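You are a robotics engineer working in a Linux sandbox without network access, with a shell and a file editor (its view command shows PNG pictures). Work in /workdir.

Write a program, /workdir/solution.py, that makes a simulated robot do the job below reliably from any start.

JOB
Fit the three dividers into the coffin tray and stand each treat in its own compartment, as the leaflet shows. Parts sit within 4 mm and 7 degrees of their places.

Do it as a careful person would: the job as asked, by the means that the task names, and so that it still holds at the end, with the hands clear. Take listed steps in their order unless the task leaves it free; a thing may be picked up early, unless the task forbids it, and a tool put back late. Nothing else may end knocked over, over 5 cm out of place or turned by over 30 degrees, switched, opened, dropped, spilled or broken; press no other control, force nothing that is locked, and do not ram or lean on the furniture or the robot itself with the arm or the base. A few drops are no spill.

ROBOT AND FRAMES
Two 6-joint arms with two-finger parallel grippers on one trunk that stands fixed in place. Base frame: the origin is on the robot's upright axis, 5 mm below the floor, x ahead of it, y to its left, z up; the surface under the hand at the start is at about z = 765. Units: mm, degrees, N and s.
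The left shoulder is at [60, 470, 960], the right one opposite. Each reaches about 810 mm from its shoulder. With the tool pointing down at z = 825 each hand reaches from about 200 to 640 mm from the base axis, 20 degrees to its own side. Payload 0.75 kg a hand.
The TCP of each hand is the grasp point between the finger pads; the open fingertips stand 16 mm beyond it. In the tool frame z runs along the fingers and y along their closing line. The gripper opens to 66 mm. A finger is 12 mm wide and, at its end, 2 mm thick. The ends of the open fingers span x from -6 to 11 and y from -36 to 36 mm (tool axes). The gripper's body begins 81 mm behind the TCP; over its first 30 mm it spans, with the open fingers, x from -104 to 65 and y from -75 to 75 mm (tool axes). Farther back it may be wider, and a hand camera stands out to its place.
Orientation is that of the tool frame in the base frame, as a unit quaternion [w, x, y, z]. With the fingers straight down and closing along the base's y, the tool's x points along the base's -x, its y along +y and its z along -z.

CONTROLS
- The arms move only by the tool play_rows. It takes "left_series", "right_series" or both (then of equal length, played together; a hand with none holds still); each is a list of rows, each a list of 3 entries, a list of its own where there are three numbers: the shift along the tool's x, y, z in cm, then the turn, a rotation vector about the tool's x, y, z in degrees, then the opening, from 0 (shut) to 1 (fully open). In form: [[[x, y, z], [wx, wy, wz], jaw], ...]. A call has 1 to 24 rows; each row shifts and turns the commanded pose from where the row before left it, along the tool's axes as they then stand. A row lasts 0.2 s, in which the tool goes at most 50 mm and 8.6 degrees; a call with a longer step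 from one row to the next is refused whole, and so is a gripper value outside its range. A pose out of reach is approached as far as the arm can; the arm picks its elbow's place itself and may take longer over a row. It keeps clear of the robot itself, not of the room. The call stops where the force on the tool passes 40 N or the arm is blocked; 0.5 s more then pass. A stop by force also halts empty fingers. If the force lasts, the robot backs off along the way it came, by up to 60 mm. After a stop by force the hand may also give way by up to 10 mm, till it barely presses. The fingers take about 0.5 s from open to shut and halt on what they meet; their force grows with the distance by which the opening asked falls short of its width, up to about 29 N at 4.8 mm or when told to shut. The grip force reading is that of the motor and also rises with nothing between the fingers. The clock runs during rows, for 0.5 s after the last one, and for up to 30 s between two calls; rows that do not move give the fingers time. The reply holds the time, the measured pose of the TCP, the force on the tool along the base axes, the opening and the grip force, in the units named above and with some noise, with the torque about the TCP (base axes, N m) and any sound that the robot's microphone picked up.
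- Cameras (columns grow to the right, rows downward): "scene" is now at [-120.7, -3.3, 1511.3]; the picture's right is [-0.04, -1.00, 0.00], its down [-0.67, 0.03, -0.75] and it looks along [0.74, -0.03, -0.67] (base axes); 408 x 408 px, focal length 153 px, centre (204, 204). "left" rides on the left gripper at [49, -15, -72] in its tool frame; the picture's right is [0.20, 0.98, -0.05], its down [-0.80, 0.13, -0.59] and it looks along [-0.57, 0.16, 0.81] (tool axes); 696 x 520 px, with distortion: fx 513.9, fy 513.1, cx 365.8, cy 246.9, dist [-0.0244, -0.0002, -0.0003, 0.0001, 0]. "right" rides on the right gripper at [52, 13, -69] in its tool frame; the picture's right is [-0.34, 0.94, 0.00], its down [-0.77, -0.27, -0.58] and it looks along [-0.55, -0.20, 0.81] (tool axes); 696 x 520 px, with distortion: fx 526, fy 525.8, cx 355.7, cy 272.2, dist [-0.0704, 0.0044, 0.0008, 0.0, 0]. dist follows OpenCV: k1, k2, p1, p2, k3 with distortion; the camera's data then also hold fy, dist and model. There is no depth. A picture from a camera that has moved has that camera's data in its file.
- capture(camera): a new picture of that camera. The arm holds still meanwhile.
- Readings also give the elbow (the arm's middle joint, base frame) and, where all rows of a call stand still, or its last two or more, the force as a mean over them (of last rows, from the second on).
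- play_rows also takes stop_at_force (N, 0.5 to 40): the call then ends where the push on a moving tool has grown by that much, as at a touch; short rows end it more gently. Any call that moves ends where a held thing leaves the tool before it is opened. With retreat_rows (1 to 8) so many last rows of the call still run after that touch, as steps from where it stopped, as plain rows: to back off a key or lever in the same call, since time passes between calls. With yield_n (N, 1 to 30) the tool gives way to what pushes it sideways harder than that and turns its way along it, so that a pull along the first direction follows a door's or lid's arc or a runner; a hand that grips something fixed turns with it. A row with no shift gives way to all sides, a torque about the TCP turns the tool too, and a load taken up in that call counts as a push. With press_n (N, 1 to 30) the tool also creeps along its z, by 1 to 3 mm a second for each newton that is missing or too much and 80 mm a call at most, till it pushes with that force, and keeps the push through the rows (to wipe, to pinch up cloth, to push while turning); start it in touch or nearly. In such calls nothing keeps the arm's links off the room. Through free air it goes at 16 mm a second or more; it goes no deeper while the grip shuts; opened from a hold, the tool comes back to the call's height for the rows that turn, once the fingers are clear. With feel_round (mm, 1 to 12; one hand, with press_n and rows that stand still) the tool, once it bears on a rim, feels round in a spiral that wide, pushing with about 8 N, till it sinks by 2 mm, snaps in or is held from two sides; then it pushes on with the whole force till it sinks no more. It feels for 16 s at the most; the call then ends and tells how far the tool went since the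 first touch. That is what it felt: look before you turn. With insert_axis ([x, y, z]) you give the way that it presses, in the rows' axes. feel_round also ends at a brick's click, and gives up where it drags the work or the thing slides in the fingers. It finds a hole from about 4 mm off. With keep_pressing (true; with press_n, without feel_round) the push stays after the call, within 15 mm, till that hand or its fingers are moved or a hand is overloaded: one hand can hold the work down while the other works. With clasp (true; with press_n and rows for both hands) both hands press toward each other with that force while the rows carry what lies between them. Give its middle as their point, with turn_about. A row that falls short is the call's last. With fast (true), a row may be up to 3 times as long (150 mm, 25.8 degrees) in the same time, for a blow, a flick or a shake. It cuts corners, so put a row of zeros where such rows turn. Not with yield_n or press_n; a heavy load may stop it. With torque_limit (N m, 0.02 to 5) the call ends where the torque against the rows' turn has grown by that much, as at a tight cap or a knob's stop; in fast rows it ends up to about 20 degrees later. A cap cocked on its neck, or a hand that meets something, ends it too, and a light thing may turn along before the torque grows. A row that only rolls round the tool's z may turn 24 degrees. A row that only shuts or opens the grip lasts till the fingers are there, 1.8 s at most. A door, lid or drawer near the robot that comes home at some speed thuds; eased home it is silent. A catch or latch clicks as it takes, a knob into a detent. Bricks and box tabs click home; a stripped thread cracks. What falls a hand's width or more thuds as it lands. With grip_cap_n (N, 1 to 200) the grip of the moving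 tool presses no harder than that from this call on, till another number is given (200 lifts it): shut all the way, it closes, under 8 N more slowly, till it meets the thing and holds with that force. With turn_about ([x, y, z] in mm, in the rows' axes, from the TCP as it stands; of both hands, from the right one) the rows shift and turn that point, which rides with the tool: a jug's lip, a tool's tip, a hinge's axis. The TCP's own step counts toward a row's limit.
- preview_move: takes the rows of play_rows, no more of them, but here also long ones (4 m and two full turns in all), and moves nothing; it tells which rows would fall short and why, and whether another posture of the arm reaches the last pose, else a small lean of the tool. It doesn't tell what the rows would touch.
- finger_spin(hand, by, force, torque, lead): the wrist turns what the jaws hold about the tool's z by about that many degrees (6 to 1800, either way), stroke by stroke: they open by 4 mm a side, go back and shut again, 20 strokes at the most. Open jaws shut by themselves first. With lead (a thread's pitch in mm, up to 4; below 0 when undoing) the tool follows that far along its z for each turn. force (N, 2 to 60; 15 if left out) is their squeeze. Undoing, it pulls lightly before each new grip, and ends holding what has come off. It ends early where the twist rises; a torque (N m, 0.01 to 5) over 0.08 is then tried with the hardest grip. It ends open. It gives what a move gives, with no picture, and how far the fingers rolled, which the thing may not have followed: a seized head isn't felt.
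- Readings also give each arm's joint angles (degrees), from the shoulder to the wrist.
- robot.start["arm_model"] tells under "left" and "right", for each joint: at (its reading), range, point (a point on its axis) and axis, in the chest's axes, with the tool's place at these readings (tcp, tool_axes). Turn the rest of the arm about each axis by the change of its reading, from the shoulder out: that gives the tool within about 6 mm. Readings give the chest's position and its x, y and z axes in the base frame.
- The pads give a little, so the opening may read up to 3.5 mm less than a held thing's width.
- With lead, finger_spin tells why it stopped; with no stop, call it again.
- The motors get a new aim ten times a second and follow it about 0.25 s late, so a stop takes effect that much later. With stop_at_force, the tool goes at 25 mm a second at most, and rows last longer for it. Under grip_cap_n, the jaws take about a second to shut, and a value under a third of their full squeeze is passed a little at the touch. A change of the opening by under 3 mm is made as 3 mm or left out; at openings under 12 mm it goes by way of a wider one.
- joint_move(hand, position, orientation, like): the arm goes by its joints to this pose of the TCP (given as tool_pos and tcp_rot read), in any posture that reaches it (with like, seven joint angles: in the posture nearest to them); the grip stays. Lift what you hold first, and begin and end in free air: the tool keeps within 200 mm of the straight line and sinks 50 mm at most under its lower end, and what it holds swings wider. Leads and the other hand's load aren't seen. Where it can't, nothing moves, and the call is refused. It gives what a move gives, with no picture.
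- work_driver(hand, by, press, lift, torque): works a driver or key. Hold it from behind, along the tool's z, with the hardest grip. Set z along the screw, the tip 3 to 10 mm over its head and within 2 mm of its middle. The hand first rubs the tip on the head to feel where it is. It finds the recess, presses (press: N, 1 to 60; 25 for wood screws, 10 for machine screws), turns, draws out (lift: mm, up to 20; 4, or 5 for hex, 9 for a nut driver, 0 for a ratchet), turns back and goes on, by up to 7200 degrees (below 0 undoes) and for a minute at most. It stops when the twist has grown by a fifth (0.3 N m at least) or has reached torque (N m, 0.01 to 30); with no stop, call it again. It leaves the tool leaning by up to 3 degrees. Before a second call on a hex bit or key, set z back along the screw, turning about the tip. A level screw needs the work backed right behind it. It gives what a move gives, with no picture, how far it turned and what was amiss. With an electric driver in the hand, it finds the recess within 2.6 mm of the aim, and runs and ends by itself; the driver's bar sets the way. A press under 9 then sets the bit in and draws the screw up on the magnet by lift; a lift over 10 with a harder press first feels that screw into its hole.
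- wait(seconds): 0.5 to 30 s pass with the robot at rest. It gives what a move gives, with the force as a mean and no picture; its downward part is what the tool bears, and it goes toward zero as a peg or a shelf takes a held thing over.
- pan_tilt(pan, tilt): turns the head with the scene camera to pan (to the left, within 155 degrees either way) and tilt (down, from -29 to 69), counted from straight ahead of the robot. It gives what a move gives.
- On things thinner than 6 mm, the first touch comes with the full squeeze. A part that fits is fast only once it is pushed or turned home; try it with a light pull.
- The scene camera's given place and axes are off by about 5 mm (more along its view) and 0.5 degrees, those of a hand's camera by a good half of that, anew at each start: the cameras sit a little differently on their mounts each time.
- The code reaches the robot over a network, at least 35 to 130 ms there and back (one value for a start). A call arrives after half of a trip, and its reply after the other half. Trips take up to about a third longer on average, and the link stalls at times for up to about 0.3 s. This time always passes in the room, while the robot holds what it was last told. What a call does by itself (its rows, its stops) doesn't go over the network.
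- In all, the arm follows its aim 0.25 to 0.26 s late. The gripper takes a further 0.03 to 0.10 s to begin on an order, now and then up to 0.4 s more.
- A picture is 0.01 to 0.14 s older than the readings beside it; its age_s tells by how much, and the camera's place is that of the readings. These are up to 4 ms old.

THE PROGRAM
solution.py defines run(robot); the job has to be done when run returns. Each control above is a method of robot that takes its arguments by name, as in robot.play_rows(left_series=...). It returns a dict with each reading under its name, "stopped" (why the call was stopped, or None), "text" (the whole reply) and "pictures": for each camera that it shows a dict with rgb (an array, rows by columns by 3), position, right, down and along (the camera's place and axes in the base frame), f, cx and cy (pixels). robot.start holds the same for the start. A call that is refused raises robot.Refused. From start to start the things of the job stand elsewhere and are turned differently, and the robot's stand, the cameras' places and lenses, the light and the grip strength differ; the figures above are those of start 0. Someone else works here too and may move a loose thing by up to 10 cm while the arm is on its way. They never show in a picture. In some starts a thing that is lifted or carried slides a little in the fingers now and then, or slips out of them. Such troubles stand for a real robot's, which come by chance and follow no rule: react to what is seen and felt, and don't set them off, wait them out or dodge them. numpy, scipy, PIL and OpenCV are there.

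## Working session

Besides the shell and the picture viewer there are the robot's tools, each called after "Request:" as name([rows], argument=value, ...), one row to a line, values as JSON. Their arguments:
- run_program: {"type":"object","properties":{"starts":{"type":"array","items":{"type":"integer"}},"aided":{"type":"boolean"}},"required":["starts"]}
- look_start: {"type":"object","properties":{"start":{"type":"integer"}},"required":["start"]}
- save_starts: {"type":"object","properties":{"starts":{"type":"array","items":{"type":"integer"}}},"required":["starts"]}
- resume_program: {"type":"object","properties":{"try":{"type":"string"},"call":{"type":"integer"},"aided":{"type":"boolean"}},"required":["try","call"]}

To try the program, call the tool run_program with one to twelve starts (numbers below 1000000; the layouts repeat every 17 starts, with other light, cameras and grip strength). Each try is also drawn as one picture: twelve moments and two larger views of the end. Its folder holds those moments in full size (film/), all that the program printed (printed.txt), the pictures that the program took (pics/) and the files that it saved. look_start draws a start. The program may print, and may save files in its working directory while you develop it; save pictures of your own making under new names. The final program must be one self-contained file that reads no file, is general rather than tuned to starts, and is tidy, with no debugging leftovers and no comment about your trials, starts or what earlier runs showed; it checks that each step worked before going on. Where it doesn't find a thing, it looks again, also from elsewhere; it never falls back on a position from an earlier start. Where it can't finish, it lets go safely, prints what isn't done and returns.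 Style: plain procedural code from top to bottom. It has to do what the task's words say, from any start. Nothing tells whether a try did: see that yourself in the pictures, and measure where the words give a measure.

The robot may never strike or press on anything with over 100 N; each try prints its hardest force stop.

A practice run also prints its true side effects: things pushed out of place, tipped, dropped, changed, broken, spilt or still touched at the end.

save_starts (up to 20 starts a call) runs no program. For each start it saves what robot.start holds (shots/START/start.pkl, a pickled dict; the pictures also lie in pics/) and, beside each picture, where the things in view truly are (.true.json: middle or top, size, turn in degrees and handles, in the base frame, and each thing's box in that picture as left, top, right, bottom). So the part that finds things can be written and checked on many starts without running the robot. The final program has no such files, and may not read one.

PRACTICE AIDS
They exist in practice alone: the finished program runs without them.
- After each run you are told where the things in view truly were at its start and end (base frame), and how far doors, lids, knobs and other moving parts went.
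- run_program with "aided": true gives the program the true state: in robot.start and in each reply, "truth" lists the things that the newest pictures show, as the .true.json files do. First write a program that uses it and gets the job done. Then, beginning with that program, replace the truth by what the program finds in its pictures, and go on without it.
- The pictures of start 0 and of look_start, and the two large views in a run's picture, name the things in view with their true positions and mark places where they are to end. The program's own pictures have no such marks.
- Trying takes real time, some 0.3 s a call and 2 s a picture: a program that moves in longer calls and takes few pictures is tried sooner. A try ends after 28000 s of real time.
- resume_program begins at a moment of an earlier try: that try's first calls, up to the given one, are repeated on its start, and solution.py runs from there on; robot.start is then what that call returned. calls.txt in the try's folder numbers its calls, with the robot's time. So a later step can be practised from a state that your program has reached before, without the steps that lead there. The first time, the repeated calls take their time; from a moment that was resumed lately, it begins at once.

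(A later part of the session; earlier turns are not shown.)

```bash
cd /workdir && cat src/50_map.py src/55_hunt.py src/60_motion.py
```

```text
# ---------------------------------------------------------------- the rough map

MAP_STEP = 4.0
MAP = np.stack(np.meshgrid(np.arange(150, 850, MAP_STEP), np.arange(-720, 720, MAP_STEP), indexing="ij"), -1)


def tints(rgb, blur):
    """For each pixel, the logarithms of red against green, of blue against green and of light."""
    image = cv2.GaussianBlur(np.log(np.asarray(rgb, "f4") + 12), (0, 0), blur)
    return np.dstack([image[..., ::2] - image[..., 1:2], image.mean(2)])


def top_view(picture):
    """Maps of the warmth and the light of the table top, from a picture of the scene camera."""
    points = np.dstack([MAP, np.full(MAP.shape[:2], table_z() + 15)])
    uv = project(picture, apply(inv(given_camera(picture)), points)).astype("f4")
    top = cv2.remap(tints(picture["rgb"], 0.5), uv, None, cv2.INTER_LINEAR, borderMode=cv2.BORDER_REPLICATE)
    return top[..., 0] - top[..., 1], top[..., 2]


def patches(image, half_length, half_width, centre):
    """The three places round the centre where an oblong of this size stands out best on all sides."""
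    score = np.full(image.shape, -np.inf)
    steps = np.arange(-48, 49) * MAP_STEP
    for turn in np.arange(0, 180, 10) * DEG:
        u, v, _ = apply(frame(rz=turn), box(steps, steps, (0,))).T.reshape(3, len(steps), -1)
        ends, flanks = np.abs(u) - half_length, np.abs(v) - half_width
        areas = [(ends < 0) & (flanks < 0)]
        areas += [(np.abs(ends - 30) < 15) & (flanks < 10) & (side * u > 0) for side in (-1, 1)]
        areas += [(np.abs(flanks - 30) < 15) & (ends < 10) & (side * v > 0) for side in (-1, 1)]
        inside, *sides = [cv2.filter2D(image, -1, area / area.sum()) for area in areas]
        score = np.maximum(score, inside - (np.max(sides, 0) + np.mean(sides, 0)) / 2)
    reach = np.min([norm(MAP - W["shoulder"][hand][:2], axis=2) for hand in HANDS], 0)
    score -= np.maximum(norm((MAP - centre) / [120, 330], axis=2) - 1, 0) / 5
    score[(reach > 720) | (MAP[..., 0] < 250)] = -np.inf
    found = []
    for _ in range(3):
        found.append(MAP.reshape(-1, 2)[score.argmax()])
        score[norm(MAP - found[-1], axis=2) < 150] = -np.inf
    return found


def room_behind_edge(warmth):
    """A map of how far each place lies behind the table's near edge, where cloth meets floor."""
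    near = np.abs(MAP[..., 1] - where("tray")[1, 3]) < 300
    edges = []
    for turn in np.arange(-30, 31, 1.5) * DEG:
        inward = np.array([np.cos(turn), np.sin(turn)])
        depth = MAP[near] @ inward
        for edge in (cloud("tray")[:, :2] @ inward).min() - np.arange(40, 260, MAP_STEP):
            floor, cloth = (warmth[near][np.abs(depth - edge - offset) < 12] for offset in (-12, 12))
            edges.append(((floor.sum() - len(floor) * cloth.sum() / (len(cloth) + 1)), edge, turn))
    _, edge, turn = max(edges)
    return MAP @ [np.cos(turn), np.sin(turn)] - edge


def read_map(picture):
    """Where the holder and the slab seem to be, and maps of whiteness and of the table's extent."""
    warmth, light = top_view(picture)
    places = np.c_[MAP.reshape(-1, 2), np.full(warmth.size, table_z() + 3)]
    tray = gaps(places, placed(SHAPES["tray"]["solids"], where("tray"), scale())).reshape(warmth.shape)
    behind = room_behind_edge(warmth)
    rest = (tray > 18) & (behind > 0)
    wood, white = (np.clip(image - np.median(image[rest & (tray < 70)]), 0, most) * rest
                   for image, most in ((warmth, 0.6), (light, 0.9)))
    centre = where("tray")[:2, 3]
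    return patches(wood, 55, 50, centre), patches(white, 95, 62, centre), white, behind


def note_bare_cloth(picture, leeway):
    """Keeps how far the cloth reaches round each place, up to holder, slab and the table's edge."""
    holders, slabs, white, behind = read_map(picture)
    W["stores"] = [next((hint for hint in hints if norm(hint - last) < leeway), last)
                   for hints, last in zip((holders, slabs), W["stores"])]
    from_holder, from_slab = (norm(MAP - store, axis=2) for store in W["stores"])
    on_slab = (cv2.medianBlur(white, 5) > 0.7 * np.percentile(white[from_slab < 60], 70)) & (from_slab < 150)
    bare = ~on_slab & (from_holder > 75) & (behind > 10)
    W["bare"] = cv2.distanceTransform(bare.astype("u1"), cv2.DIST_L2, 5) * MAP_STEP


def bare_room(points):
    rows, columns = np.rint((points[:, :2] - MAP[0, 0]) / MAP_STEP).astype(int).T
    return W["bare"][rows.clip(0, MAP.shape[0] - 1), columns.clip(0, MAP.shape[1] - 1)]


# ---------------------------------------------------------------- searching the hands' pictures

def colour_match(view, name):
    """From 0 to 1, how well each pixel has the thing's colour."""
    if "tints" not in view:
        image = tints(view["rgb"], 1.5)
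        samples = image[::4, ::4, :2].reshape(-1, 2)
        cast = np.median(samples, 0)
        for _ in range(15):
            cast = np.average(samples, 0, np.exp(-((samples - cast) ** 2).sum(1) / 0.01) + 1e-12)
        view["tints"] = image - np.r_[cast, 0].astype("f4")
    beyond = view["tints"] - view["tints"].clip(*np.array(COLOURS.get(name, WOOD), "f4"))
    return np.exp(-(beyond ** 2) @ np.array([100, 50, 6], "f4"))


def candidates(view, name, poses, spots, count):
    """Of these poses at these spots, the ones at which the view best shows the thing."""
    to_camera, colour = inv(camera(view["hand"])), colour_match(view, name)
    core = SHAPES[name]["core"] * scale()
    shifts = (spots @ to_camera[:3, :3].T).astype("f4")
    scored = []
    for pose in poses:
        at = to_camera @ pose
        row, column, shown = pixel_index(view, project(view, apply(at, core).astype("f4") + shifts[:, None]))
        likeness = np.where(shown, colour[row, column], 0.4).mean(1)
        keep = np.flatnonzero(likeness > max(0.45, 0.7 * likeness.max()))
        if len(keep) == 0:
            continue
        at = to_camera @ frame(*spots[keep].mean(0)) @ pose
        points, directions, _ = visible_edges(name, inv(at)[:3, 3] / scale())
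        normal = linearise(view, at, points * scale(), directions)[1]
        points = apply(to_camera @ pose, points * scale()).astype("f4")
        for stride in (1 + len(points) // 50, 1):
            uv = project(view, points[::stride] + shifts[keep, None])
            score = edge_support(view, 1 if name == "tray" else 2, uv, normal[::stride]).mean(1) + 0.4 * likeness[keep]
            order = np.argsort(-score)[:60]
            keep, score = keep[order], score[order]
        scored += [(merit, spot, pose) for merit, spot in zip(score, spots[keep])]
    found = []
    for _, spot, pose in sorted(scored, key=lambda entry: -entry[0])[:400]:
        pose = frame(*spot) @ pose
        if len(found) < count and all(apart(pose, other) > 9 for other in found):
            found.append(pose)
    return found


def revisit(view):
    note_joints(view["hand"], forward(view["hand"], view["q"]))


def evidence(views, name):
    """Fits a thing in all these views and gives the share of its edges that they show.

    Ends and notches count most, for they tell the dividers apart.
    """
    shown, sought = 0, 30
    for view in views:
        revisit(view)
        fit = fit_thing(view, name)
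        if fit is None:
            continue
        weight, z = np.ones(len(fit["good"])), fit["points"][:, 2]
        if name in DIVIDERS:
            weight = np.where(z > HEIGHT - 1, 0.6, 3 * (z > (12 if name in SLOT_END else 1)))
        shown, sought = shown + weight @ fit["good"], sought + weight.sum()
    return shown / sought


def standing_guesses(name, radius):
    """Poses and shifts of them at which a standing thing is tried, and how far off the best may be."""
    turns = [frame(rz=turn * DEG) for turn in range(0, 180 if name in SLOT_END else 360, 3)]
    if name == "tray":
        return turns, disc(radius, 5, (-15, 0, 15)), doubt(12, 0, 0, 4)
    if name in DIVIDERS:
        return turns, disc(radius, 3, (5,)), doubt(6, 3, 0.3, 3)
    return [frame(*spot) for spot in disc(radius + 20, 30, (6,))], disc(22, 2.5, (0,)), doubt(5, 3, 0.3, 0)


def fallen_guesses(name, radius):
    """The same for a part that lies or leans anyhow."""
    centred = frame(*-SHAPES[name]["middle"] * scale())
    if name in DIVIDERS:
        rolls = (0, 55, 90, 125) + (() if name in SLOT_END else (-55, -90, -125))
        poses = [frame(rz=turn * DEG) @ frame(rx=roll * DEG) @ centred for turn in range(0, 360, 3) for roll in rolls]
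        return poses, disc(radius, 3, (5, 17, 29)), doubt(8, 8, 8, 5)
    lies = [(0, 180)] + list(product(range(0, 360, 20), (90, 130)))
    poses = [frame(*spot, rz=turn * DEG) @ frame(ry=tip * DEG) @ centred
             for spot in disc(radius + 20, 30, (21,)) for turn, tip in lies]
    return poses, disc(22, 2.5, (0,)), doubt(5, 5, 10, 0)


def hunt(views, name, centre, radius):
    """Searches one hand's latest views for a thing near the centre. True if it was found."""
    hand, before = views[0]["hand"], snapshot()
    origin, results = frame(*centre[:2], table_z()), [(0.62, before)]
    for guesses, handicap in ((standing_guesses, 0), (fallen_guesses, 0.08)):
        poses, spots, spread = guesses(name, radius)
        for first, view in enumerate(views):
            restore(before)
            W["q"][hand] = view["q"]
            for pose in candidates(view, name, [origin @ pose for pose in poses], spots, 5):
                restore(before)
                pose[2, 3] = table_z() if name == "tray" else pose[2, 3]
                put(name, "table", pose, spread)
                merit = evidence(views[first:] + views[:first], name) - handicap
                if gaps(apply(where(name), SHAPES[name]["core"] * scale()), thing_solids({name, *W["lost"]})).min() > 0:
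                    results.append((merit, snapshot()))
        merit, best = max(results, key=lambda result: result[0])
        if merit > 0.85 or name not in before["on"] or name == "tray":
            break
    restore(best)
    if best is not before and name in W["votes"]:
        W["votes"][name] *= 0
        for view in views:
            revisit(view)
            if track([view], name):
                read_turn(view, name)
    note_joints(hand, forward(hand, before["q"][hand]))
    if best is not before:
        W["lost"].discard(name)
        if name in PARTS and over_tray(middle(name)[None]):
            put(name, "tray", where(name), doubt(1.5, 1.5, 2, 2 * (name in DIVIDERS)))
    return best is not before


# ---------------------------------------------------------------- moving

STIFFNESS = np.array([80, 80, 80, 40, 40, 10]) * 1000.0  # N mm per radian
HAND_LOAD = (0, 0, -2.85), (11, 0, -84)  # the weight that the motors don't allow for, and its place


def yielding(hand, q, force, point):
    """How far the joints give way to a force, in base axes, at a point of the tool."""
    work = np.array([apply(forward(hand, q + step), point) @ force for step in 1e-5 * np.eye(7, 6)])
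    return (work[:6] - work[6]) / 1e-5 / STIFFNESS


def resting_aim(hand):
    """The command under which the arm stands where it is."""
    q = W["q"][hand]
    return forward(hand, q - yielding(hand, q, *HAND_LOAD))


def read_pose(reply, hand):
    w, x, y, z = reply[hand + "_tcp_rot"]
    pose = frame(*reply[hand + "_tool_pos"])
    pose[:3, :3] = Rotation.from_quat([x, y, z, w]).as_matrix()
    return pose


def begin(robot):
    start = robot.start
    W.clear()
    W.update({"robot": robot, "random": np.random.default_rng(0), "on": {}, "base": {},
              "votes": {"ghost": np.zeros(180), "middle divider": np.zeros(2)},
              "mishaps": {hand: [] for hand in HANDS}, "stores": [], "tray homes": [], "reach checked": False,
              "searching": True, "lost": set(), "hand shapes": {}, "x": np.zeros(2 + 6 * len(BLOCKS))})
    W["x"][:2] = 760, 1
    W["skyline"] = np.arange(-800.0, 801, 10), np.zeros(161)
    W["P"] = np.diag(np.r_[10, 0.06, np.zeros(6 * len(BLOCKS))] ** 2)
    for key in ("shoulder", "q", "aim", "gap", "jaw", "bracket", "lens", "sag", "play"):
        W[key] = {}
    for hand in HANDS:
        model = start["arm_model"][hand]
        point = np.array(model["point"])
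        upper = point[3] - point[1]
        crook = np.arccos(upper[2] / norm(upper)) * np.sign(upper[:2] @ (point[5] - point[1])[:2])
        crook -= model["at"][1] * DEG
        W["links"] = (norm(upper) * np.sin(crook), norm(upper) * np.cos(crook),
                      norm(point[5] - point[3]), norm(model["tcp"] - point[5]))
        W["shoulder"][hand] = start["chest position"] + point[1]
    for hand in HANDS:
        W["q"][hand] = inverse(hand, read_pose(start, hand))
        W["aim"][hand] = resting_aim(hand)
        W["gap"][hand] = W["jaw"][hand] = FULL_GAP
        W["lens"][hand] = start["pictures"][hand]
        W["bracket"][hand] = inv(read_pose(start, hand)) @ given_camera(start["pictures"][hand])
        W["sag"][hand] = np.array([0, 0.22, 0, 0, 0, 0]) * DEG
        W["play"][hand] = np.array([0.3, 0.76, 0.37, 0.08, 0.08, 0.2]) * DEG
        loosen((hand, "joints"), np.array([0.8, 0.6, 0.8, 2.2, 1.8, 3]) * DEG)
        loosen((hand, "mount"), doubt(2, 3.5, 0.3, 0.3))
        loosen((hand, "flex"), FLEX)


def play(hand, aims, **options):
    """Plays one row for each of these commanded poses. False if the call was cut short."""
    for first in range(0, len(aims), 24):
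        rows = []
        for aim in aims[first:first + 24]:
            step = unframe(inv(W["aim"][hand]) @ aim)
            step *= min(1, 49 / (norm(step[:3]) + 1e-9), 8.5 * DEG / (norm(step[3:]) + 1e-9))
            step = step.round(7)
            rows.append([(step[:3] / 10).tolist(), (step[3:] / DEG).tolist(), float(W["jaw"][hand] / FULL_GAP)])
            W["aim"][hand] = W["aim"][hand] @ frame(*step)
        reply = W["robot"].play_rows(**{hand + "_series": rows}, **options)
        for each in HANDS:
            W["gap"][each] = reply[each + "_opening"]
        note_joints(hand, read_pose(reply, hand))
        if reply["stopped"] or "out of reach" in reply["text"]:
            W["aim"][hand] = resting_aim(hand)
            return False
    return True


def set_jaw(hand, gap, rows=2, **options):
    W["jaw"][hand] = min(gap, FULL_GAP)
    return play(hand, [W["aim"][hand]] * rows, **options)


def waypoints(hand, start, goal, pace, eased=False):
    """Poses from start to goal, at most pace mm apart. Wide turns are made by the wrist's joints."""
    step, wrist = unframe(inv(start) @ goal), frame(z=-W["links"][3])
    first, last = inverse(hand, start), inverse(hand, goal)
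    wide = norm(step[3:]) > 12 * DEG or norm(goal[:2, 3] - start[:2, 3]) > 60
    way = max(norm(step[:3]), 300 * norm(step[3:]), 160 * wide * np.abs(last - first).max())
    shares = np.linspace(0, 1, int(way / pace * (1.5 if eased else 1)) + 2)[1:]
    poses = []
    for share in shares ** 2 * (3 - 2 * shares) if eased else shares:
        pose = start @ frame(*step * share)
        if wide:
            q = first + share * (last - first)
            centre = ((1 - share) * start @ wrist + share * goal @ wrist)[:3, 3]
            arm = inverse(hand, frame(*centre) @ inv(wrist))
            q[:3] += (arm - q)[:3] * np.clip((135 * DEG - arm[2]) / (20 * DEG), 0, 1)
            height, pose = pose[2, 3], forward(hand, q)
            pose[2, 3] = height
        poses.append(pose)
    return poses


def learn_lag(hand, before):
    """Refines each joint's sag and friction by how it trails its aim after a short, free move.

    A sag that lasts is put down to the noted command, which drifts.
    """
    q, play_width, aim = W["q"][hand], W["play"][hand], W["aim"][hand]
    target = inverse(hand, aim) + W["sag"][hand]
    lag = target - inverse(hand, resting_aim(hand))
    way = np.sign(q - before) * (np.abs(q - before) > 0.12 * DEG)
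    surprise = np.clip(lag - np.where(way, way * play_width, lag.clip(-play_width, play_width)), -DEG, DEG)
    target -= 0.2 * surprise
    W["aim"][hand] = frame(*0.25 * (forward(hand, target) - aim)[:3, 3]) @ aim
    W["sag"][hand] = np.clip(target - inverse(hand, W["aim"][hand]), -0.7 * DEG, 0.7 * DEG)
    W["play"][hand] = np.clip(play_width + 0.03 * way * surprise, 0.03 * DEG, DEG)


def follow(hand, poses, push=(0, 0, 0), point=PAD):
    """Leads the true tool through the poses, aiming each joint past its sag and friction.

    With push, that point of the tool builds up this force on the way.
    """
    unflex = inv(frame(*W["x"][AT[hand, "flex"]]))
    joints = np.array([inverse(hand, pose @ unflex) for pose in poses]) - W["x"][AT[hand, "joints"]]
    steps = np.diff(np.vstack([W["q"][hand], joints]), axis=0)
    ways = np.clip(steps * min(len(poses), 6) / (0.12 * DEG), -1, 1) ** 3
    aims = []
    for row, (q, way) in enumerate(zip(joints, ways), 1):
        aim = q + way * W["play"][hand] - W["sag"][hand] - yielding(hand, q, *HAND_LOAD)
        aim += yielding(hand, q, np.array(push) * min(1, 1.5 * row / len(poses)), point)
        aim[1:3] = min(aim[1], 71 * DEG), max(aim[2], 19 * DEG)
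        aims.append(forward(hand, aim))
    return play(hand, aims + aims[-1:])


def glide(hand, poses):
    """A move that ends in free air. A wide miss there shows that the noted command is off."""
    if not follow(hand, poses):
        return False
    if apart(where(hand), poses[-1]) < 12 or joint_room(hand, poses[-1]) < -2:
        return True
    W["aim"][hand] = where(hand) @ inv(poses[-1]) @ W["aim"][hand]
    return move(hand, poses[-1])


def move(hand, goal, pace=8.0):
    """A short, straight move through free air."""
    before = W["q"][hand]
    done = follow(hand, waypoints(hand, where(hand), goal, pace))
    if done:
        learn_lag(hand, before)
    return done


def press(hand, goal, push, point=PAD, rows=5):
    """A slow move in touch, which ends pushing with the given force."""
    poses = waypoints(hand, where(hand), goal, min(2.5, apart(where(hand), goal) / rows + 0.01))
    return follow(hand, poses, push, point)


def apart(a, b):
    """How far two poses differ, with a degree counted as 1 mm."""
    step = unframe(inv(a) @ b)
    return max(norm(step[:3]), norm(step[3:]) / DEG)


def settle(hand, goal, within=1.0, tries=4, pace=6.0):
    """Moves to the goal and corrects until the tool is there. False if a call was cut short."""
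    for _ in range(tries):
        if not move(hand, goal, pace):
            return False
        if apart(where(hand), goal) < within:
            break
    return True
```

```bash
cd /workdir && cat src/65_travel.py src/70_plan.py src/75_search.py
```

```text
# ---------------------------------------------------------------- keeping clear

def surroundings(hand=None, but=()):
    """Solids and surface points of the table and the things; for a hand, the other hand as well."""
    but = tuple(but) + ((held_by(hand),) if hand else ())
    solids = thing_solids(but) + [np.array([[0, 0, 1, -table_z()]])]
    points = [cloud(name) for name in W["on"] if name not in but] + [np.zeros((1, 3))]
    if hand:
        other = OTHER[hand]
        parts, skin = hand_shape(other, W["gap"][other])
        for up, back in ((0, 0), (-40, 0), (0, 45)) if held_by(other) else ((0, 0),):
            pose = frame(z=up) @ where(other) @ frame(z=-back)
            solids += [planes - [0, 0, 0, 35] for planes in placed(parts, pose)]
            points.append(apply(pose, skin[::2]))
    return solids, np.vstack(points)


def clearance(hand, pose, gap, around):
    """The room round the hand, less an allowance for tilt that grows with the way from the fingertips."""
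    solids, skin = hand_shape(hand, gap)
    near = apply(inv(pose), around[1])
    room = np.r_[gaps(apply(pose, skin), around[0]), gaps(near, solids)]
    return (room - 0.08 * np.clip(norm(np.vstack([skin, near]), axis=1) - 40, 0, 100)).min()


def overreach(hand, pose):
    """How far the hand stands out behind the things of the job, where the leaflet and the like are."""
    x, y, z = apply(pose, hand_shape(hand, FULL_GAP)[1]).T
    return max(0, (x - np.interp(y, *W["skyline"]) - 0.2 * (z - table_z())).max())


def note_skyline():
    """Keeps, for each y, the x up to which the room above the table is known to be free."""
    points = np.vstack([cloud(name) for name in W["on"]])
    y, x = W["skyline"]
    behind = points[:, 0] - 0.6 * np.maximum(np.abs(y[:, None] - points[:, 1]) - 20, 0)
    W["skyline"] = y, np.maximum(x, behind.max(1).clip(where("tray")[0, 3]) + 15)


def bearing(hand, point):
    out = point[:2] - W["shoulder"][hand][:2]
    return np.arctan2(out[1], out[0])


def raised(hand, pose, level):
    """The pose lifted to that level, and drawn toward the shoulder if it is then out of reach."""
    pose = frame(z=max(0, level - pose[2, 3])) @ pose
    for _ in range(30):
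        if inverse(hand, pose)[2] > LIMITS[0, 2]:
            break
        way = bearing(hand, pose[:3, 3])
        pose = frame(-2 * np.cos(way), -2 * np.sin(way)) @ pose
    return pose


def travel(hand, goal):
    """Goes up, across and down to the goal, only as high as hand and load need to pass."""
    start, load, around = where(hand), held_by(hand), surroundings(hand)
    carried = apply(inv(start), cloud(load)) if load else np.zeros((1, 3))

    def free(pose):
        return min(clearance(hand, pose, W["jaw"][hand] or W["gap"][hand], around),
                   gaps(apply(pose, carried), around[0]).min()) > 15

    lowest = min(start[2, 3], goal[2, 3])
    if W["searching"] and norm(goal[:2, 3] - start[:2, 3]) > 15:
        lowest = max(lowest, table_z() + 115)
    for level in np.arange(lowest, max(lowest, table_z() + 150) + 11, 10):
        up, over = raised(hand, start, level), raised(hand, goal, level)
        if all(free(pose) for pose in [up] + waypoints(hand, up, over, 15)):
            break
    else:
        if apart(where(OTHER[hand]), parking(OTHER[hand])) > 40 and not held_by(OTHER[hand]):
            return park(OTHER[hand]) and travel(hand, goal)
    legs = [(a, b) for a, b in ((start, up), (up, over), (over, goal)) if apart(a, b) > 0.5]
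    poses = [pose for a, b in legs for pose in waypoints(hand, a, b, 24 if load else 36, eased=True)]
    return glide(hand, poses or [goal])


def parking(hand):
    return tool_pose(W["shoulder"][hand] + [210, 0, 40], 0, 0)


def park(hand):
    """Takes the hand straight up and then home; the other one goes first if it bars the way."""
    for each in (hand, OTHER[hand], hand):
        start, goal = where(each), parking(each)
        up = raised(each, start, table_z() + 125)
        way = waypoints(each, start, up, 30, eased=True) + waypoints(each, up, goal, 40, eased=True)
        if (apart(start, goal) < 40 or glide(each, way)) and each == hand:
            return True
    return False


# ---------------------------------------------------------------- choosing views

def viewpoint(hand, point, distance, azimuth, lean):
    """The tool pose from which the camera sees the point just past the fingertips."""
    eye = W["bracket"][hand][:3, 3]
    sight = np.array([9, 0, 16]) - eye
    pose = tool_pose((0, 0, 0), azimuth, lean)
    pose[:3, 3] = point - pose[:3, :3] @ (eye + distance * sight / norm(sight))
    return pose


def best_view(hand, points, but=(), azimuth=None, lean=10 * DEG):
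    """The safe pose that shows the points best, near the wished azimuth and lean."""
    centre = (points.min(0) + points.max(0)) / 2
    around = surroundings(hand)
    screens = thing_solids(but) + hand_solids(OTHER[hand])
    natural = bearing(hand, centre)
    size = np.array(W["lens"][hand]["rgb"].shape[1::-1])
    best = None, np.inf
    for turn, tip, distance in product(np.arange(-120, 121, 15) * DEG, np.arange(-20, 41, 10) * DEG,
                                       (140, 175, 215, 260, 320, 400)):
        cost = distance / 120 + 0.4 * turn ** 2 + 2 * (tip - lean) ** 2
        if azimuth is not None:
            cost += 3 * wrap(natural + turn - azimuth) ** 2
        pose = viewpoint(hand, centre, distance, natural + turn, tip)
        if cost > best[1] or joint_room(hand, pose) < 6:
            continue
        if W["searching"] and pose[2, 3] < table_z() + 110:
            continue
        eye = pose @ W["bracket"][hand]
        framed = (np.abs(project(W["lens"][hand], apply(inv(eye), points)) - size / 2) < size / 2 - 25).all(1)
        fingers = placed(hand_shape(hand, FULL_GAP)[0][:2], pose)
        cost += (12 if W["searching"] else 6) * np.mean(~framed | hidden(points, eye[:3, 3], screens + fingers, -1))
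        beyond = overreach(hand, pose)
        cost += (beyond / 15) ** 2
        if cost < best[1] and beyond < 45 and clearance(hand, pose, FULL_GAP, around) > 25:
            best = pose, cost
    return best[0]


def go_to_view(hand, points, names, **wishes):
    pose = best_view(hand, points, names, **wishes)
    if pose is not None:
        travel(hand, pose)
    set_jaw(hand, FULL_GAP)


def go_and_look(hand, points, *names, **wishes):
    """Takes the open hand to a good view of the points, if there is one, and looks."""
    go_to_view(hand, points, names, **wishes)
    return look([hand], *names)


# ---------------------------------------------------------------- choosing grips

def seat(name):
    """A part's place in the tray's frame."""
    x, y, turn = PLACES[name]
    return frame(x * scale(), y * scale(), FLOOR * scale(), rz=turn)


def like_turns(name):
    """The turns, in degrees, after which a part looks the same."""
    if name in ("ghost", "middle divider"):
        return (0,)
    return (0, 180) if name in DIVIDERS else tuple(range(0, 360, 15))


def width(name):
    return GRIP_WIDTH.get(name, THICKNESS) * scale()


def grips(name):
    """Ways to hold an upright part: turn about it and lean in degrees, and mm along it."""
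    if name in TREATS:
        return list(product(range(0, 360, 15), range(-10, 41, 5), (0,)))
    reach = HALF_LENGTH[name] * scale() - 20
    return list(product((0, 180), range(-35, 41, 5), [u for u in range(-64, 65, 8) if 10 < abs(u) < reach]))


def grip_pose(name, grip):
    """The tool in the part's frame."""
    turn, lean, along = grip
    height = GRIP_HEIGHT[name] * scale() if name in TREATS else HEIGHT * scale() - 10
    return tool_pose((along, 0, height), turn * DEG, lean * DEG) @ frame(*-PAD)


def pose_cost(hand, pose, gap, around, wanted=7):
    """What speaks against working at a pose: tight joints or room, reaching far back, a mishap there."""
    room = joint_room(hand, pose)
    if room < 0 or joint_room(hand, frame(z=40) @ pose) < -5:
        return np.inf
    free = clearance(hand, pose, gap, around)
    if free < 0:
        return np.inf
    lacks = (20 - room) / 10, (8 - room) / 4, 2.3 * (1 - free / wanted), overreach(hand, pose) / 25
    return (sum(max(0, lack) ** 2 for lack in lacks)
            + sum(2 * np.exp(-(apart(pose, other) / 30) ** 2) for other in W["mishaps"][hand]))


def grip_costs(name, pose, keys, taking):
    """The cost of each (hand, grip) that can take the part, or let go of it, at this pose."""
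    around = surroundings(but=[name])
    costs = {(hand, grip): pose_cost(hand, pose @ grip_pose(name, grip), width(name) + 7, around, 14 if taking else 6)
             + 0.4 * (grip[1] / 30) ** 2 + (grip[2] / 70) ** 2 for hand, grip in keys}
    return {key: cost for key, cost in costs.items() if cost < np.inf}


def seat_costs(name):
    """For each (hand, grip), the least cost of putting the part in, and the part's turn for it."""
    costs = {}
    for (hand, grip), cost in grip_costs(name, where("tray") @ seat(name), product(HANDS, grips(name)), False).items():
        for turn in like_turns(name):
            key = hand, ((grip[0] - turn) % 360, grip[1], -grip[2] if turn else grip[2])
            costs[key] = min(costs.get(key, (np.inf, 0)), (cost, turn))
    return costs


def cheapest(costs, count):
    ranked = sorted(costs, key=costs.get)
    return [key for hand in HANDS for key in [k for k in ranked if k[0] == hand][:count]]


def resting_places(name):
    """Poses on the bare table, between the arms, where a part can stand to be gripped anew."""
    solids = thing_solids([name])
    spots = box(np.arange(230, 520, 10), np.arange(-200, 201, 20), (table_z(),))
    stretch = np.max([norm(spots[:, :2] - W["shoulder"][hand][:2], axis=1) for hand in HANDS], 0)
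    half = HALF_LENGTH.get(name, 0) * scale()
    places = []
    for turn in np.arange(0, 360, 15) * DEG:
        points = (spots[:, None] + apply(frame(rz=turn), box(np.linspace(-half, half, 5), (0,), (15,)))).reshape(-1, 3)
        free = gaps(points, solids) - (25 if name in TREATS else 0)
        room = np.minimum(free, bare_room(points) - 10).reshape(-1, 5).min(1)
        cost = np.where(room > 10, (np.maximum(45 - room, 0) / 20) ** 2, np.inf)
        best = np.argmin(cost + (np.maximum(stretch - 540, 0) / 70) ** 2)
        places.append((frame(*spots[best], rz=turn), cost[best]))
    return [place for place in places if place[1] < np.inf]


def plan_move(name):
    """The best next move of a part: cost, hand, grip, what it goes onto and its pose there."""
    here = grip_costs(name, where(name), product(HANDS, grips(name)), True)
    there = seat_costs(name)
    plans = [(here[key] + there[key][0], *key, "tray", seat(name) @ frame(rz=there[key][1] * DEG))
             for key in here if key in there]
    if here and there and min([plan[0] for plan in plans], default=np.inf) > 4:
        for pose, cost in resting_places(name):
            down = grip_costs(name, pose, cheapest(here, 30), False)
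            up = grip_costs(name, pose, cheapest(there, 30), True)
            if down and up:
                key = min(down, key=lambda k: here[k] + down[k])
                cost += 3.5 + here[key] + down[key] + min(up[k] + there[k][0] for k in up)
                plans.append((cost, *key, "table", inv(where("table")) @ pose))
    return min(plans, key=lambda plan: plan[0], default=None)


def tool_for(hand, goal):
    """The tool pose that brings the hand's load to the goal."""
    return goal @ inv(where(held_by(hand))) @ where(hand)


def workable(hand, goal):
    """Whether the load, as it really sits in the fingers, can be brought to the goal."""
    pose = tool_for(hand, goal)
    around = surroundings(but=[held_by(hand)])
    return joint_room(hand, pose) > -1.5 and clearance(hand, pose, W["gap"][hand], around) > -0.5


def other_destination(hand, name, seats):
    """The best of these seats for the load as it is held, or else a place to rest it."""
    options = [(0, "tray", pose) for pose in seats]
    options += [(20 + cost, "table", inv(where("table")) @ pose) for pose, cost in resting_places(name)]
    around = surroundings(but=[name])
    costs = [cost + pose_cost(hand, tool_for(hand, where(onto) @ pose), width(name) + 5, around)
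             for cost, onto, pose in options]
    return options[np.argmin(costs)][1:] if min(costs, default=np.inf) < np.inf else (None, None)


def wall_grips():
    """Poses of the tool, in the tray's frame, that pinch a wall."""
    poses = []
    for a, b in zip(TRAY_OUTLINE, np.roll(TRAY_OUTLINE, -1, 0)):
        wall = frame(*a * scale(), rz=np.arctan2(*(b - a)[::-1]))
        for share, turn, lean in product((0.25, 0.4, 0.7), (0, np.pi), np.arange(0, 41, 10) * DEG):
            point = np.array([share * norm(b - a), WALL / 2, RIM - 9]) * scale()
            poses.append(wall @ tool_pose(point, turn, lean) @ frame(*-PAD))
    return poses


def filling_cost(tray):
    """How hard the farthest places, as far as they are empty, would be to fill with the tray there."""
    state, cost = snapshot(), 0
    put("tray", "table", tray, np.zeros(6))
    for name in PARTS:
        if name in ("ghost", "cupcake", "pumpkin") and W["on"][name] != "tray":
            cost += min([(30, 0), *seat_costs(name).values()])[0]
        put(name, "tray", tray @ seat(name), np.zeros(6))
    restore(state)
    return cost


def way_home():
    """The shift that would take the tray back to where it was found."""
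    return min(((home - middle("tray")) * [1, 1, 0] for home in W["tray homes"]), key=norm)


def plan_pull():
    """The hand, grip and shift to slide the tray, if it has strayed or its far places are too hard to reach."""
    tray, rim, strayed = where("tray"), cloud("tray"), norm(way_home()) > PULL + 6
    if W["reach checked"] and not strayed:
        return None
    costs = [(np.inf if strayed else filling_cost(tray), np.zeros(3))]
    if costs[0][0] < 7:
        return None
    others = thing_solids([name for name in THINGS if "tray" in (name, W["on"][name])])
    for home, way in product(W["tray homes"], np.arange(120, 241, 20) * DEG):
        shift = (home - middle("tray")) * [1, 1, 0] + PULL * np.array([np.cos(way), np.sin(way), 0])
        on_cloth = np.sum(bare_room(rim + shift) < 8) <= np.sum(bare_room(rim) < 8)
        if on_cloth and gaps(np.vstack([rim + shift / 2, rim + shift]), others).min() > 15:
            costs.append((filling_cost(frame(*shift) @ tray) + (norm(shift) / 30) ** 2, shift))
    shift = min(costs, key=lambda entry: entry[0])[1]
    around, plans = surroundings(), []
    for hand, grip in product(HANDS, wall_grips() if shift.any() else ()):
        lever = np.cross((tray @ grip - tray)[:3, 3], shift)[2] / norm(shift)
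        if joint_room(hand, frame(*shift) @ tray @ grip) > 2:
            plans.append((pose_cost(hand, tray @ grip, 30, around) + (lever / 50) ** 2, hand, grip, shift))
    best = min(plans, key=lambda plan: plan[0], default=(np.inf,))
    return best[1:] if best[0] < np.inf else None


# ---------------------------------------------------------------- looking round

def nearest_hand(point):
    """The empty hand whose shoulder is nearest to the point."""
    return min((hand for hand in HANDS if not held_by(hand)),
               key=lambda hand: norm(point[:2] - W["shoulder"][hand][:2]))


def search_at(spot, names, radius=125, turns=(0, -40, 40)):
    """Looks at a spot from several sides. Gives those of the named things that it finds there."""
    hand, points = nearest_hand(spot), disc(0.8 * radius, 0.35 * radius, (20,)) + [*spot[:2], table_z()]
    park(OTHER[hand])
    views = [go_and_look(hand, points, azimuth=bearing(hand, spot) + turn * DEG)[0][0] for turn in turns]
    return [name for name in names if (name == "tray" or "tray" not in W["lost"]) and hunt(views, name, spot, radius)]


def search_round(spot, names):
    return search_at(spot, names, 155, (-20, 20, -70, 70))


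def overview(pan=0):
    """A picture of the table from the scene camera, with the hands out of the way."""
    for hand in HANDS:
        park(hand)
    W["robot"].pan_tilt(pan=pan, tilt=50)
    return W["robot"].capture(camera="scene")["pictures"]["scene"]


def table_spots(start):
    """Spots that cover the table within reach, the nearest to the start first."""
    spots = box(np.arange(330, 700, 140), np.arange(-450, 601, 150), (0,))
    spots = spots[spots[:, 0] < np.interp(spots[:, 1], *W["skyline"]) + 110]
    return sorted(spots, key=lambda spot: norm(spot[:2] - start[:2]))


def find_tray(picture):
    for spot in patches(top_view(picture)[0], 130, 68, (450, 0)):
        W["skyline"][1][:] = spot[0]
        if search_at(spot, ["tray"], 90, (0,)) or search_at(spot, ["tray"], 130):
            note_skyline()
            hand = OTHER[nearest_hand(spot)]
            park(OTHER[hand])
            go_and_look(hand, cloud("tray"), "tray")
            return True
    return False


def survey():
    """Finds the tray and all parts. False if something isn't to be found."""
    for hand in HANDS:
        if not find_own_fingers(prepare(W["lens"][hand], hand)):
            park(hand)
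            find_own_fingers(take(hand))
    for pan in (0, 15, -15):
        picture = overview(pan)
        if find_tray(picture):
            break
    else:
        return False
    for group, hints in zip((DIVIDERS, TREATS), read_map(picture)):
        spots = hints + table_spots(hints[0])
        for attempt in range(len(spots)):
            known = [middle(name)[:2] for name in group if name in W["on"]]
            missing = [name for name in SEARCH_ORDER if name in group and name not in W["on"]]
            if not missing:
                break
            if known and attempt in (1, 3):
                search_round(np.mean(known, 0), missing)
            else:
                search_at(spots.pop(0), missing)
        else:
            return False
        W["stores"].append(np.median(known, 0))
    W["tray homes"].append(middle("tray"))
    note_bare_cloth(picture, 70)
    note_skyline()
    W["searching"] = False
    return True


def recover(needed="tray"):
    """Searches for what was missed, near where it was. True if the tray and the needed part are known.

    For these two the search goes on all over the table.
    """
    searches, tray = dict.fromkeys(SEARCH_ORDER, 0), middle("tray")
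    while due := [name for name in searches if name in W["lost"]
                  and searches[name] < (25 if name in ("tray", needed) else 1)]:
        last, count = middle(due[0]), searches[due[0]]
        spots = [last, last] + table_spots(last)
        W["searching"] = True
        (search_round if count == 1 else search_at)(spots[count % len(spots)], due)
        W["searching"] = False
        searches[due[0]] += 1
    if norm(middle("tray") - tray) > 25:
        W["tray homes"].append(middle("tray"))
        W["reach checked"] = False
    if any(searches.values()):
        note_bare_cloth(overview(), 130)
        note_skyline()
    return not W["lost"] & {"tray", needed}


def neighbours(name):
    return [other for other in PARTS if other != name and W["on"][other] == "table"
            and norm(middle(other) - middle(name)) < 170]


def review(name):
    """Looks over a part and its neighbours, and finds again what has been moved."""
    if not W["lost"] & {"tray", name}:
        group, hand = [name] + neighbours(name), nearest_hand(middle(name))
        park(OTHER[hand])
        go_and_look(hand, np.vstack([cloud(each)[::4] for each in group]), *group)
    return recover(name)
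```

```bash
cd /workdir && cat src/80_job.py; cat dev/hooks.py dev/trace.py dev/ed.py
```

```text
# ---------------------------------------------------------------- handling

def holding(hand):
    """Whether the fingers are still about as far apart as their load is wide."""
    name = held_by(hand)
    return 0.45 * width(name) < W["gap"][hand] < width(name) + 8


def let_go(hand, gap):
    """Takes the push off, so that the hand stays where it is, and opens the fingers."""
    follow(hand, [where(hand)] * 2)
    set_jaw(hand, gap, rows=3)


def withdraw(hand):
    """Draws the fingers up and away from what they have let go, and opens them fully."""
    near = raised(hand, where(hand) @ frame(z=-15), where(hand)[2, 3] + 38)
    away = raised(hand, near @ frame(z=-30), near[2, 3] + 36)
    glide(hand, waypoints(hand, where(hand), near, 5) + waypoints(hand, near, away, 8))
    set_jaw(hand, FULL_GAP)


def reach_for(hand, name, grip, gap, also=()):
    """Brings the fingers round a thing. False if it, or one of the others, isn't as it was."""
    planned = where(name) @ grip
    travel(hand, frame(z=12) @ planned @ frame(x=14, z=-50))
    set_jaw(hand, FULL_GAP)
    if False in look([hand], name, *also)[1].values() or apart(where(name) @ grip, planned) > 12:
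        return False
    move(hand, frame(z=8) @ where(name) @ grip @ frame(z=-24))
    if look([hand], name)[1][name] is False or apart(where(name) @ grip, planned) > 16:
        return False
    set_jaw(hand, gap)
    return settle(hand, where(name) @ grip, 1.5, 3) and apart(where(hand), where(name) @ grip) < 4


def pull_tray(hand, grip, shift):
    """Pinches a wall of the tray and slides the tray over the cloth. False if it found no hold."""
    park(OTHER[hand])
    reached = reach_for(hand, "tray", grip, 30)
    if reached:
        set_jaw(hand, 0, rows=4, grip_cap_n=200)
        start, tray = where(hand), where("tray")
        press(hand, frame(*shift) @ start, shift / norm(shift))
        let_go(hand, 30)
        put("tray", "table", frame(*(where(hand) - start)[:2, 3]) @ tray, doubt(5, 0, 0, 3))
    else:
        W["mishaps"][hand].append(where("tray") @ grip)
    withdraw(hand)
    go_and_look(hand, cloud("tray"), "tray")
    return reached


def pick(hand, name, grip, also):
    """Takes a part and lifts it a little. True if it is then in the hand."""
    room = clearance(hand, where(name) @ grip_pose(name, grip), width(name), surroundings(but=[name]))
    if not reach_for(hand, name, grip_pose(name, grip), width(name) + np.clip(room, 8, 16), also):
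        W["mishaps"][hand].append(where(name) @ grip_pose(name, grip))
        withdraw(hand)
        return False
    set_jaw(hand, 0, rows=4, grip_cap_n=SOFT_GRIP if name in TREATS else 200)
    in_hand = inv(where(hand)) @ where(name)
    pad = apply(inv(in_hand), PAD)
    if name in DIVIDERS:
        normal = in_hand[:3, 1] * np.sign(in_hand[1, 1])
        in_hand = frame(*PAD, *np.cross(normal, [0, 1, 0])) @ frame(*-PAD) @ in_hand
        in_hand[1, 3] -= apply(in_hand, pad * [1, 0, 1])[1]
        spread = np.array([3, 0.3, 1.5, 0.8 * DEG, 1.5 * DEG, 0.6 * DEG])
    else:
        in_hand[1, 3] -= apply(in_hand, pad * [0, 0, 1])[1]
        spread = doubt(1, 1, 1.5, 0)
    put(name, hand, where(hand) @ in_hand, spread)
    return move(hand, raised(hand, where(hand), where(hand)[2, 3] + 25)) and holding(hand) or still_held(hand)


def still_held(hand):
    """Shuts the fingers to feel for their load. If it is gone, notes that and takes the hand away."""
    set_jaw(hand, 0, rows=6)
    if holding(hand):
        return True
    name = held_by(hand)
    put(name, "table", frame(*where(name)[:2, 3], table_z() + 5, rz=heading(where(name))), doubt(8, 4, 0, 0))
    W["lost"].add(name)
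    withdraw(hand)
    return False


def watch(hand, name):
    """Both cameras look at a part, first that of the other hand. True if they see it."""
    return bool(look((OTHER[hand], hand), name)[1][name])


def corners(hand, name, pose):
    """Looks how far a held divider's two lower corners are from their seat: along, aside and up."""
    loosen("tray", doubt(1.5, 0, 0, 0.7))
    loosen(name, np.array([1, 0.1, 1, 0.4 * DEG, 2 * DEG, 0.3 * DEG]))
    watch(hand, name)
    ends = box(np.array([-1, 1]) * HALF_LENGTH[name] * scale(), (0,), (0,))
    return (apply(inv(where("tray") @ pose) @ where(name), ends) - ends).T


def above(hand, pose, up, aside=0.0, roll=0.0):
    """The tool pose that holds the load so far from this pose in the tray."""
    return tool_for(hand, where("tray") @ pose @ frame(0, aside, up, rx=roll))


def nudging_side(hand, goal):
    """The side from which nudges push the tray back home, unless the arm has too little room there."""
    sides = (-1, 1) if way_home() @ goal[:3, 1] > 0 else (1, -1)
    return max(sides, key=lambda side: min(15, joint_room(hand, tool_for(hand, goal @ frame(rx=side * SLANT)))))


def thread(hand, name, pose, mouth):
    """Lowers a divider onto the mouth of its slots, at that height, and nudges it till it sinks in.

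    A cross divider comes down to one side and slanted, so that its lower edge hooks the slots.
    """
    nudges = 0
    for _ in range(16):
        if nudges == 0:
            side = nudging_side(hand, where("tray") @ pose @ frame(z=mouth))
            slant = side * np.array([2.0, SLANT]) * (name in SLOT_END)
            if not (settle(hand, above(hand, pose, mouth + 7, *slant), 1.5, 2) and watch(hand, name)
                    and workable(hand, where("tray") @ pose @ frame(z=4))
                    and settle(hand, above(hand, pose, mouth + 3, *slant), 1.0)
                    and press(hand, above(hand, pose, mouth - 2.5, *slant), (0, 0, -0.1))):
                return False
        along, aside, up = corners(hand, name, pose @ frame(z=mouth))
        if up.max() < -1.8:
            return True
        nudges += 1
        if name not in SLOT_END:
            side = np.clip(aside.mean() / 2, -0.6, 0.6)
        short = np.sign(side) * aside
        passed = short.min() < -1.8 or (short.max() < -0.9 and up.min() > -0.8)
        if nudges > 6 or passed or short.max() > 5 or abs(along[0]) > 2.8:
            nudges = 0
            continue
        stuck = np.clip(short + 0.3, 0.1, 1) * np.where(up > -1.8, 1, 0.3)
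        point = apply(inv(where(hand)) @ where(name), [HALF_LENGTH[name] * (stuck[1] - stuck[0]) / stuck.sum(), 0, 0])
        force = [np.clip(0.2 * (up[0] - up[1]) - 0.6 * along[0], -1, 1), -side * (0.7 + 0.6 * nudges), -0.2 * nudges]
        goal = above(hand, pose, min(up.mean(), 0) + mouth - 4, -0.5 * side, slant[1])
        if not press(hand, goal, (where("tray") @ pose)[:3, :3] @ force, point, 9):
            break
    return False


def insert(hand, name, pose):
    """Threads a divider into its slots and pushes it home.

    The middle divider first takes the cross dividers into its own notches, and then enters theirs.
    """
    mouths = scale() * np.array([RIM - FLOOR] if name in SLOT_END else [HEIGHT, HEIGHT - NOTCH])
    if not all(thread(hand, name, pose, mouth) for mouth in mouths):
        return False
    for up, push in ((mouths[-1] - 13, 0.5), (-2, 1.5), (-2, 3.5), (-2, 6)):
        pressed = press(hand, above(hand, pose, up), (0, 0, -push))
        height = corners(hand, name, pose)[2].max()
        if height < 1.2 or not (pressed and workable(hand, where("tray") @ pose)):
            break
    return height < 14


def lower(hand, name, onto, pose):
    """Stands the load on the tray's floor or on the table, anew if it comes down beside its place."""
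    def at(up):
        return tool_for(hand, frame(z=up) @ where(onto) @ pose)

    if not (settle(hand, at(30), 2, 2) and settle(hand, at(5), 1.5, 2)):
        return False
    watch(hand, name)
    drift = np.zeros(2)
    for allowed in (1.2, 1.4, 1.7, np.inf) if onto == "tray" else (np.inf,):
        if not (settle(hand, frame(*-drift) @ at(3), 1.0) and press(hand, frame(*-drift) @ at(-1), (0, 0, -0.4), rows=3)):
            return False
        miss = (where(hand) - at(0))[:2, 3]
        if norm(miss) < allowed:
            return True
        drift += 0.5 * miss


def release(hand, name, onto, pose):
    """Lets go of the load, which is at about that pose, and looks whether it stays there."""
    now = inv(where(onto)) @ where(name)
    if name in DIVIDERS and onto == "tray":
        spread = doubt(0.6, 0.7 + abs(now[2, 3] - pose[2, 3]), 1, 0.3)
    else:
        pose = frame(*apply(now, SHAPES[name]["middle"] * scale())[:2], pose[2, 3], rz=heading(now))
        spread = doubt(1.5, 0.4, 0.5, name in DIVIDERS)
    put(name, onto, where(onto) @ pose, spread)
    W["votes"]["ghost"] *= 0.2 if name == "ghost" else 1
    room = clearance(hand, where(hand), width(name), surroundings(but=[name]))
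    let_go(hand, width(name) + np.clip(1.6 * room, 6, 14))
    withdraw(hand)
    if not watch(hand, name):
        W["lost"].add(name)


def deliver(hand, name, onto, pose):
    """Carries the load to its destination, under the other hand's camera, and leaves it there."""
    for attempt in range(6):
        if attempt > 0 or not workable(hand, where(onto) @ pose):
            seats = [seat(name) @ frame(rz=turn * DEG) for turn in like_turns(name) if attempt < 3]
            onto, pose = other_destination(hand, name, seats)
            if onto is None:
                break
        goal = tool_for(hand, where(onto) @ pose)
        if travel(hand, raised(hand, goal, goal[2, 3] + 42)) and holding(hand):
            points = np.vstack([cloud(name), apply(where(onto) @ pose, SHAPES[name]["cloud"] * scale())])
            go_to_view(OTHER[hand], points, [name], lean=20 * DEG)
            watch(hand, name)
            if "tray" not in W["lost"] and workable(hand, where(onto) @ pose):
                slotted = name in DIVIDERS and onto == "tray"
                if insert(hand, name, pose) if slotted else lower(hand, name, onto, pose):
                    return release(hand, name, onto, pose)
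                W["mishaps"][hand].append(goal)
                move(hand, raised(hand, where(hand), goal[2, 3] + 42), 5)
        if not still_held(hand):
            return
        if "tray" in W["lost"] and not recover():
            break
    put_away(hand, name)


def put_away(hand, name):
    """Lowers the load as it hangs till it rests on something, and lets go."""
    solids = surroundings(but=[name])[0]
    drop = next(drop for drop in range(0, 600, 2) if gaps(cloud(name) - [0, 0, drop], solids).min() < 0)
    press(hand, frame(z=-drop) @ where(hand), (0, 0, -0.4))
    release(hand, name, "table", inv(where("table")) @ where(name))
    W["lost"].add(name)


# ---------------------------------------------------------------- the job

def misfit(name):
    """How far a part is from its place, as a share of what is allowed."""
    if W["on"].get(name) != "tray" or name in W["lost"]:
        return np.inf
    off = inv(where("tray") @ seat(name)) @ where(name)
    turned = min(abs(wrap(heading(off) - turn * DEG)) for turn in like_turns(name))
    if name in TREATS and name != "ghost":
        turned = 0
    return max(norm(off[:3, 3]) / 4, max(turned, tilt(off)) / (7 * DEG))


def bring(name):
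    """Moves a part, by way of the table if need be, till it sits in its place."""
    for attempt in range(10):
        if misfit(name) < 0.65 or not review(name) or misfit(name) < 0.65 + 0.035 * attempt:
            break
        pull = plan_pull()
        W["reach checked"] = pull is None or pull_tray(*pull)
        if pull:
            continue
        plan = plan_move(name)
        if plan is None:
            break
        _, hand, grip, onto, pose = plan
        park(OTHER[hand])
        if pick(hand, name, grip, neighbours(name) if attempt < 2 else ()):
            deliver(hand, name, onto, pose)
    return misfit(name) < 1


def inspect():
    """Looks over the tray with both hands and gives the parts that aren't in their places."""
    seen = {name: False for name in PARTS}
    for hand in HANDS:
        park(OTHER[hand])
        for name in PARTS:
            loosen(name, doubt(1, 0.3, 0.3, 0) if name in TREATS else doubt(0.2, 0.7, 0.3, 0))
        now = go_and_look(hand, cloud("tray"), *THINGS, lean=-10 * DEG)[1]
        seen = {name: seen[name] or now[name] for name in seen}
    W["lost"] = {name for name in PARTS if not seen[name]}
    return [name for name in PARTS if misfit(name) > 0.85]


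def do_job():
    if not survey():
        return
    for step in STEPS:
        left_over = [name for name in step if not bring(name)]
        if not all(bring(name) for name in left_over):
            return
    for name in inspect():
        bring(name)


def run(robot):
    begin(robot)
    try:
        do_job()
    except robot.Refused as refusal:
        print("The robot refused a call:", refusal)
    for hand in HANDS:
        if held_by(hand):
            put_away(hand, held_by(hand))
        park(hand)
    undone = [name for name in PARTS if misfit(name) > 1]
    print("Not in place: " + ", ".join(undone) if undone else "All dividers and treats are in place.")


# ================= dev hooks
import pickle, time, copy, traceback
np.set_printoptions(precision=1, suppress=True, linewidth=200)
TN={'tray':'coffin tray','long divider':'long cross divider','short divider':'short cross divider','middle divider':'middle divider','ghost':'meringue ghost','marshmallow':'lime marshmallow','cupcake':'mini cupcake','brownie':'cobweb brownie','pumpkin':'pumpkin cake'}
LOG=[];TRUTH={}
def truepose(t): return frame(*t['centre'][:2],t['foot_top_z'][0],rz=t['yaw']*DEG)
def snap():
    return copy.deepcopy({k:v for k,v in W.items() if k not in('robot','lens','hand shapes','bare','map','views')})
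class Spy:
    def __init__(s,r):
        s.r=r;s.start=r.start;s.Refused=r.Refused;s.n=0
        for x in r.start.get('truth',[]): TRUTH[x['name']]=x
    def __getattr__(s,k):
        def f(**a):
            s.n+=1
            assert s.n<1200,'too long'
            w=snap() if k=='capture' else None
            r=getattr(s.r,k)(**a)
            for x in r.get('truth',[]) or []: TRUTH[x['name']]=x
            rr=dict(r);rr['pictures']={c:{q:v for q,v in p.items() if q!='rgb'} for c,p in (r.get('pictures') or {}).items()}
            rr['stack']=[f.name for f in traceback.extract_stack()][::-1];rr['aim']=copy.deepcopy(W['aim'])
            LOG.append((s.n,k,a,rr,w))
            if r.get('stopped') or 'out of reach' in r.get('text',''): s.stops=s.__dict__.get('stops',0)+1;s.stops<6 and print('#%d STOP'%s.n,str(r.get('stopped'))[17:70],[x[x.find('(')+7:][:70] for x in r['text'].split('\n') if 'out of reach' in x])
            return r
        return f
def say(*a): print('#%d'%W['robot'].n,*a)
def wrapped(main):
    def go(robot):
        t=time.process_time();spy=Spy(robot)
        try: main(spy)
        except Exception: print(traceback.format_exc())
        pickle.dump((dict(robot.start),LOG,snap(),W.get('bare')),open('log.pkl','wb'))
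        print('cpu',round(time.process_time()-t),'calls',spy.n)
    return go
def from_truth(names):
    t=TRUTH['coffin tray']
    for n in names:
        if n=='tray': put('tray','table',frame(z=table_z()-t['foot_top_z'][0])@truepose(t),doubt(10,0,0,4))
        else: put(n,'table',where('tray')@inv(truepose(t))@truepose(TRUTH[TN[n]]),doubt(4,1.5,.3,0 if n in TREATS else 2))
def verdict():
    W['robot'].capture(camera='scene')
    t=TRUTH['coffin tray'];s=t['size'][0]/269;o=[];good=True
    for n in THINGS[1:]:
        x=TRUTH[TN[n]];r=inv(truepose(t))@truepose(x);p=PLACES[n]
        e=r[:3,3]-np.array([p[0],p[1],FLOOR])*s
        a=min(abs(wrap(heading(r)-p[2]-k*DEG)) for k in like_turns(n))/DEG if len(like_turns(n))<3 else 0
        o.append('%s %.1f/%d/%d'%(n[:3],norm(e),a,x['tilt']));good&=bool(norm(e)<4 and a<7 and x['tilt']<7)
    print('VERDICT','OK' if good else 'FAIL',' '.join(o))
def tracer(fn,fmt):
    f=globals()[fn]
    def g(*a,**k):
        n=W['robot'].n;r=f(*a,**k);s=fmt(r,*a)
        if s: print('%d-%d %s'%(n,W['robot'].n,s))
        return r
    globals()[fn]=g
NOTE=[]
def note(s): NOTE.append('#%d %s'%(W['robot'].n,s))
tracer('survey',lambda r:'survey %s'%r)
tracer('plan_pull',lambda r:r and 'pull %s %s'%(r[0][0],r[2][:2]))
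tracer('plan_move',lambda r,n:'NOPLAN '+n if r is None else note('%s %.1f %s %s %s'%(n[:3],r[0],r[1][0],r[2],r[3])))
tracer('pick',lambda r,h,n,*a:note('pick gap %s'%W['gap'][h]) if r else 'PICK FAILED '+n[:3])
tracer('insert',lambda r,h,n,*a:None if r else 'INSERT FAILED '+n[:3])
tracer('lower',lambda r,h,n,*a:None if r else 'LOWER FAILED '+n[:3])
tracer('corners',lambda r,h,n,g:note('%s %s %s %s @%d'%(n[:3],r[0,:1],r[1],r[2],g[2,3]-seat(n)[2,3])))
tracer('release',lambda r,h,n,o,p:note('%s misfit %.2f'%(n[:3],misfit(n))) if misfit(n)<.65 or (o=='table' and n not in W['lost']) else '%s>%s %.2f'%(n[:3],o,misfit(n)))
tracer('hunt',lambda r,v,n,*a:W['tray homes'] and (r or n in W['lost'] and norm(middle(n)[:2]-a[0][:2])<1) and 'hunt %s %s'%(n[:3],r and round(tilt(where(n))/DEG)))
tracer('other_destination',lambda r,h,n,s:'other dest %s'%r[0])
tracer('still_held',lambda r,h:None if r else 'GONE')
tracer('put_away',lambda r,h,n:'PUT AWAY')
tracer('inspect',lambda r:r and 'inspect %s'%r)
real_run=run
def dev_run(robot):
    try: real_run(robot)
    finally: open('notes.txt','w').write('\n'.join(NOTE)+'\n')
    if TRUTH: verdict()
run=wrapped(dev_run)
def sub(f,a,b,n=1):
    import glob
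    f=glob.glob('/workdir/src/'+f+'*')[0] if '/' not in f else f
    s=open(f).read();assert a in s,(f,a);open(f,'w').write(s.replace(a,b) if n==0 else s.replace(a,b,n))
def func(f,name,new):
    import glob,re
    f=glob.glob('/workdir/src/'+f+'*')[0];s=open(f).read();a=s.index('\ndef '+name+'(')+1;b=s.find('\n\n\n',a)
    b=len(s.rstrip('\n')) if b<0 else b
    open(f,'w').write(s[:a]+new.strip('\n')+s[b:] if new else s[:a-3]+s[b:])
```

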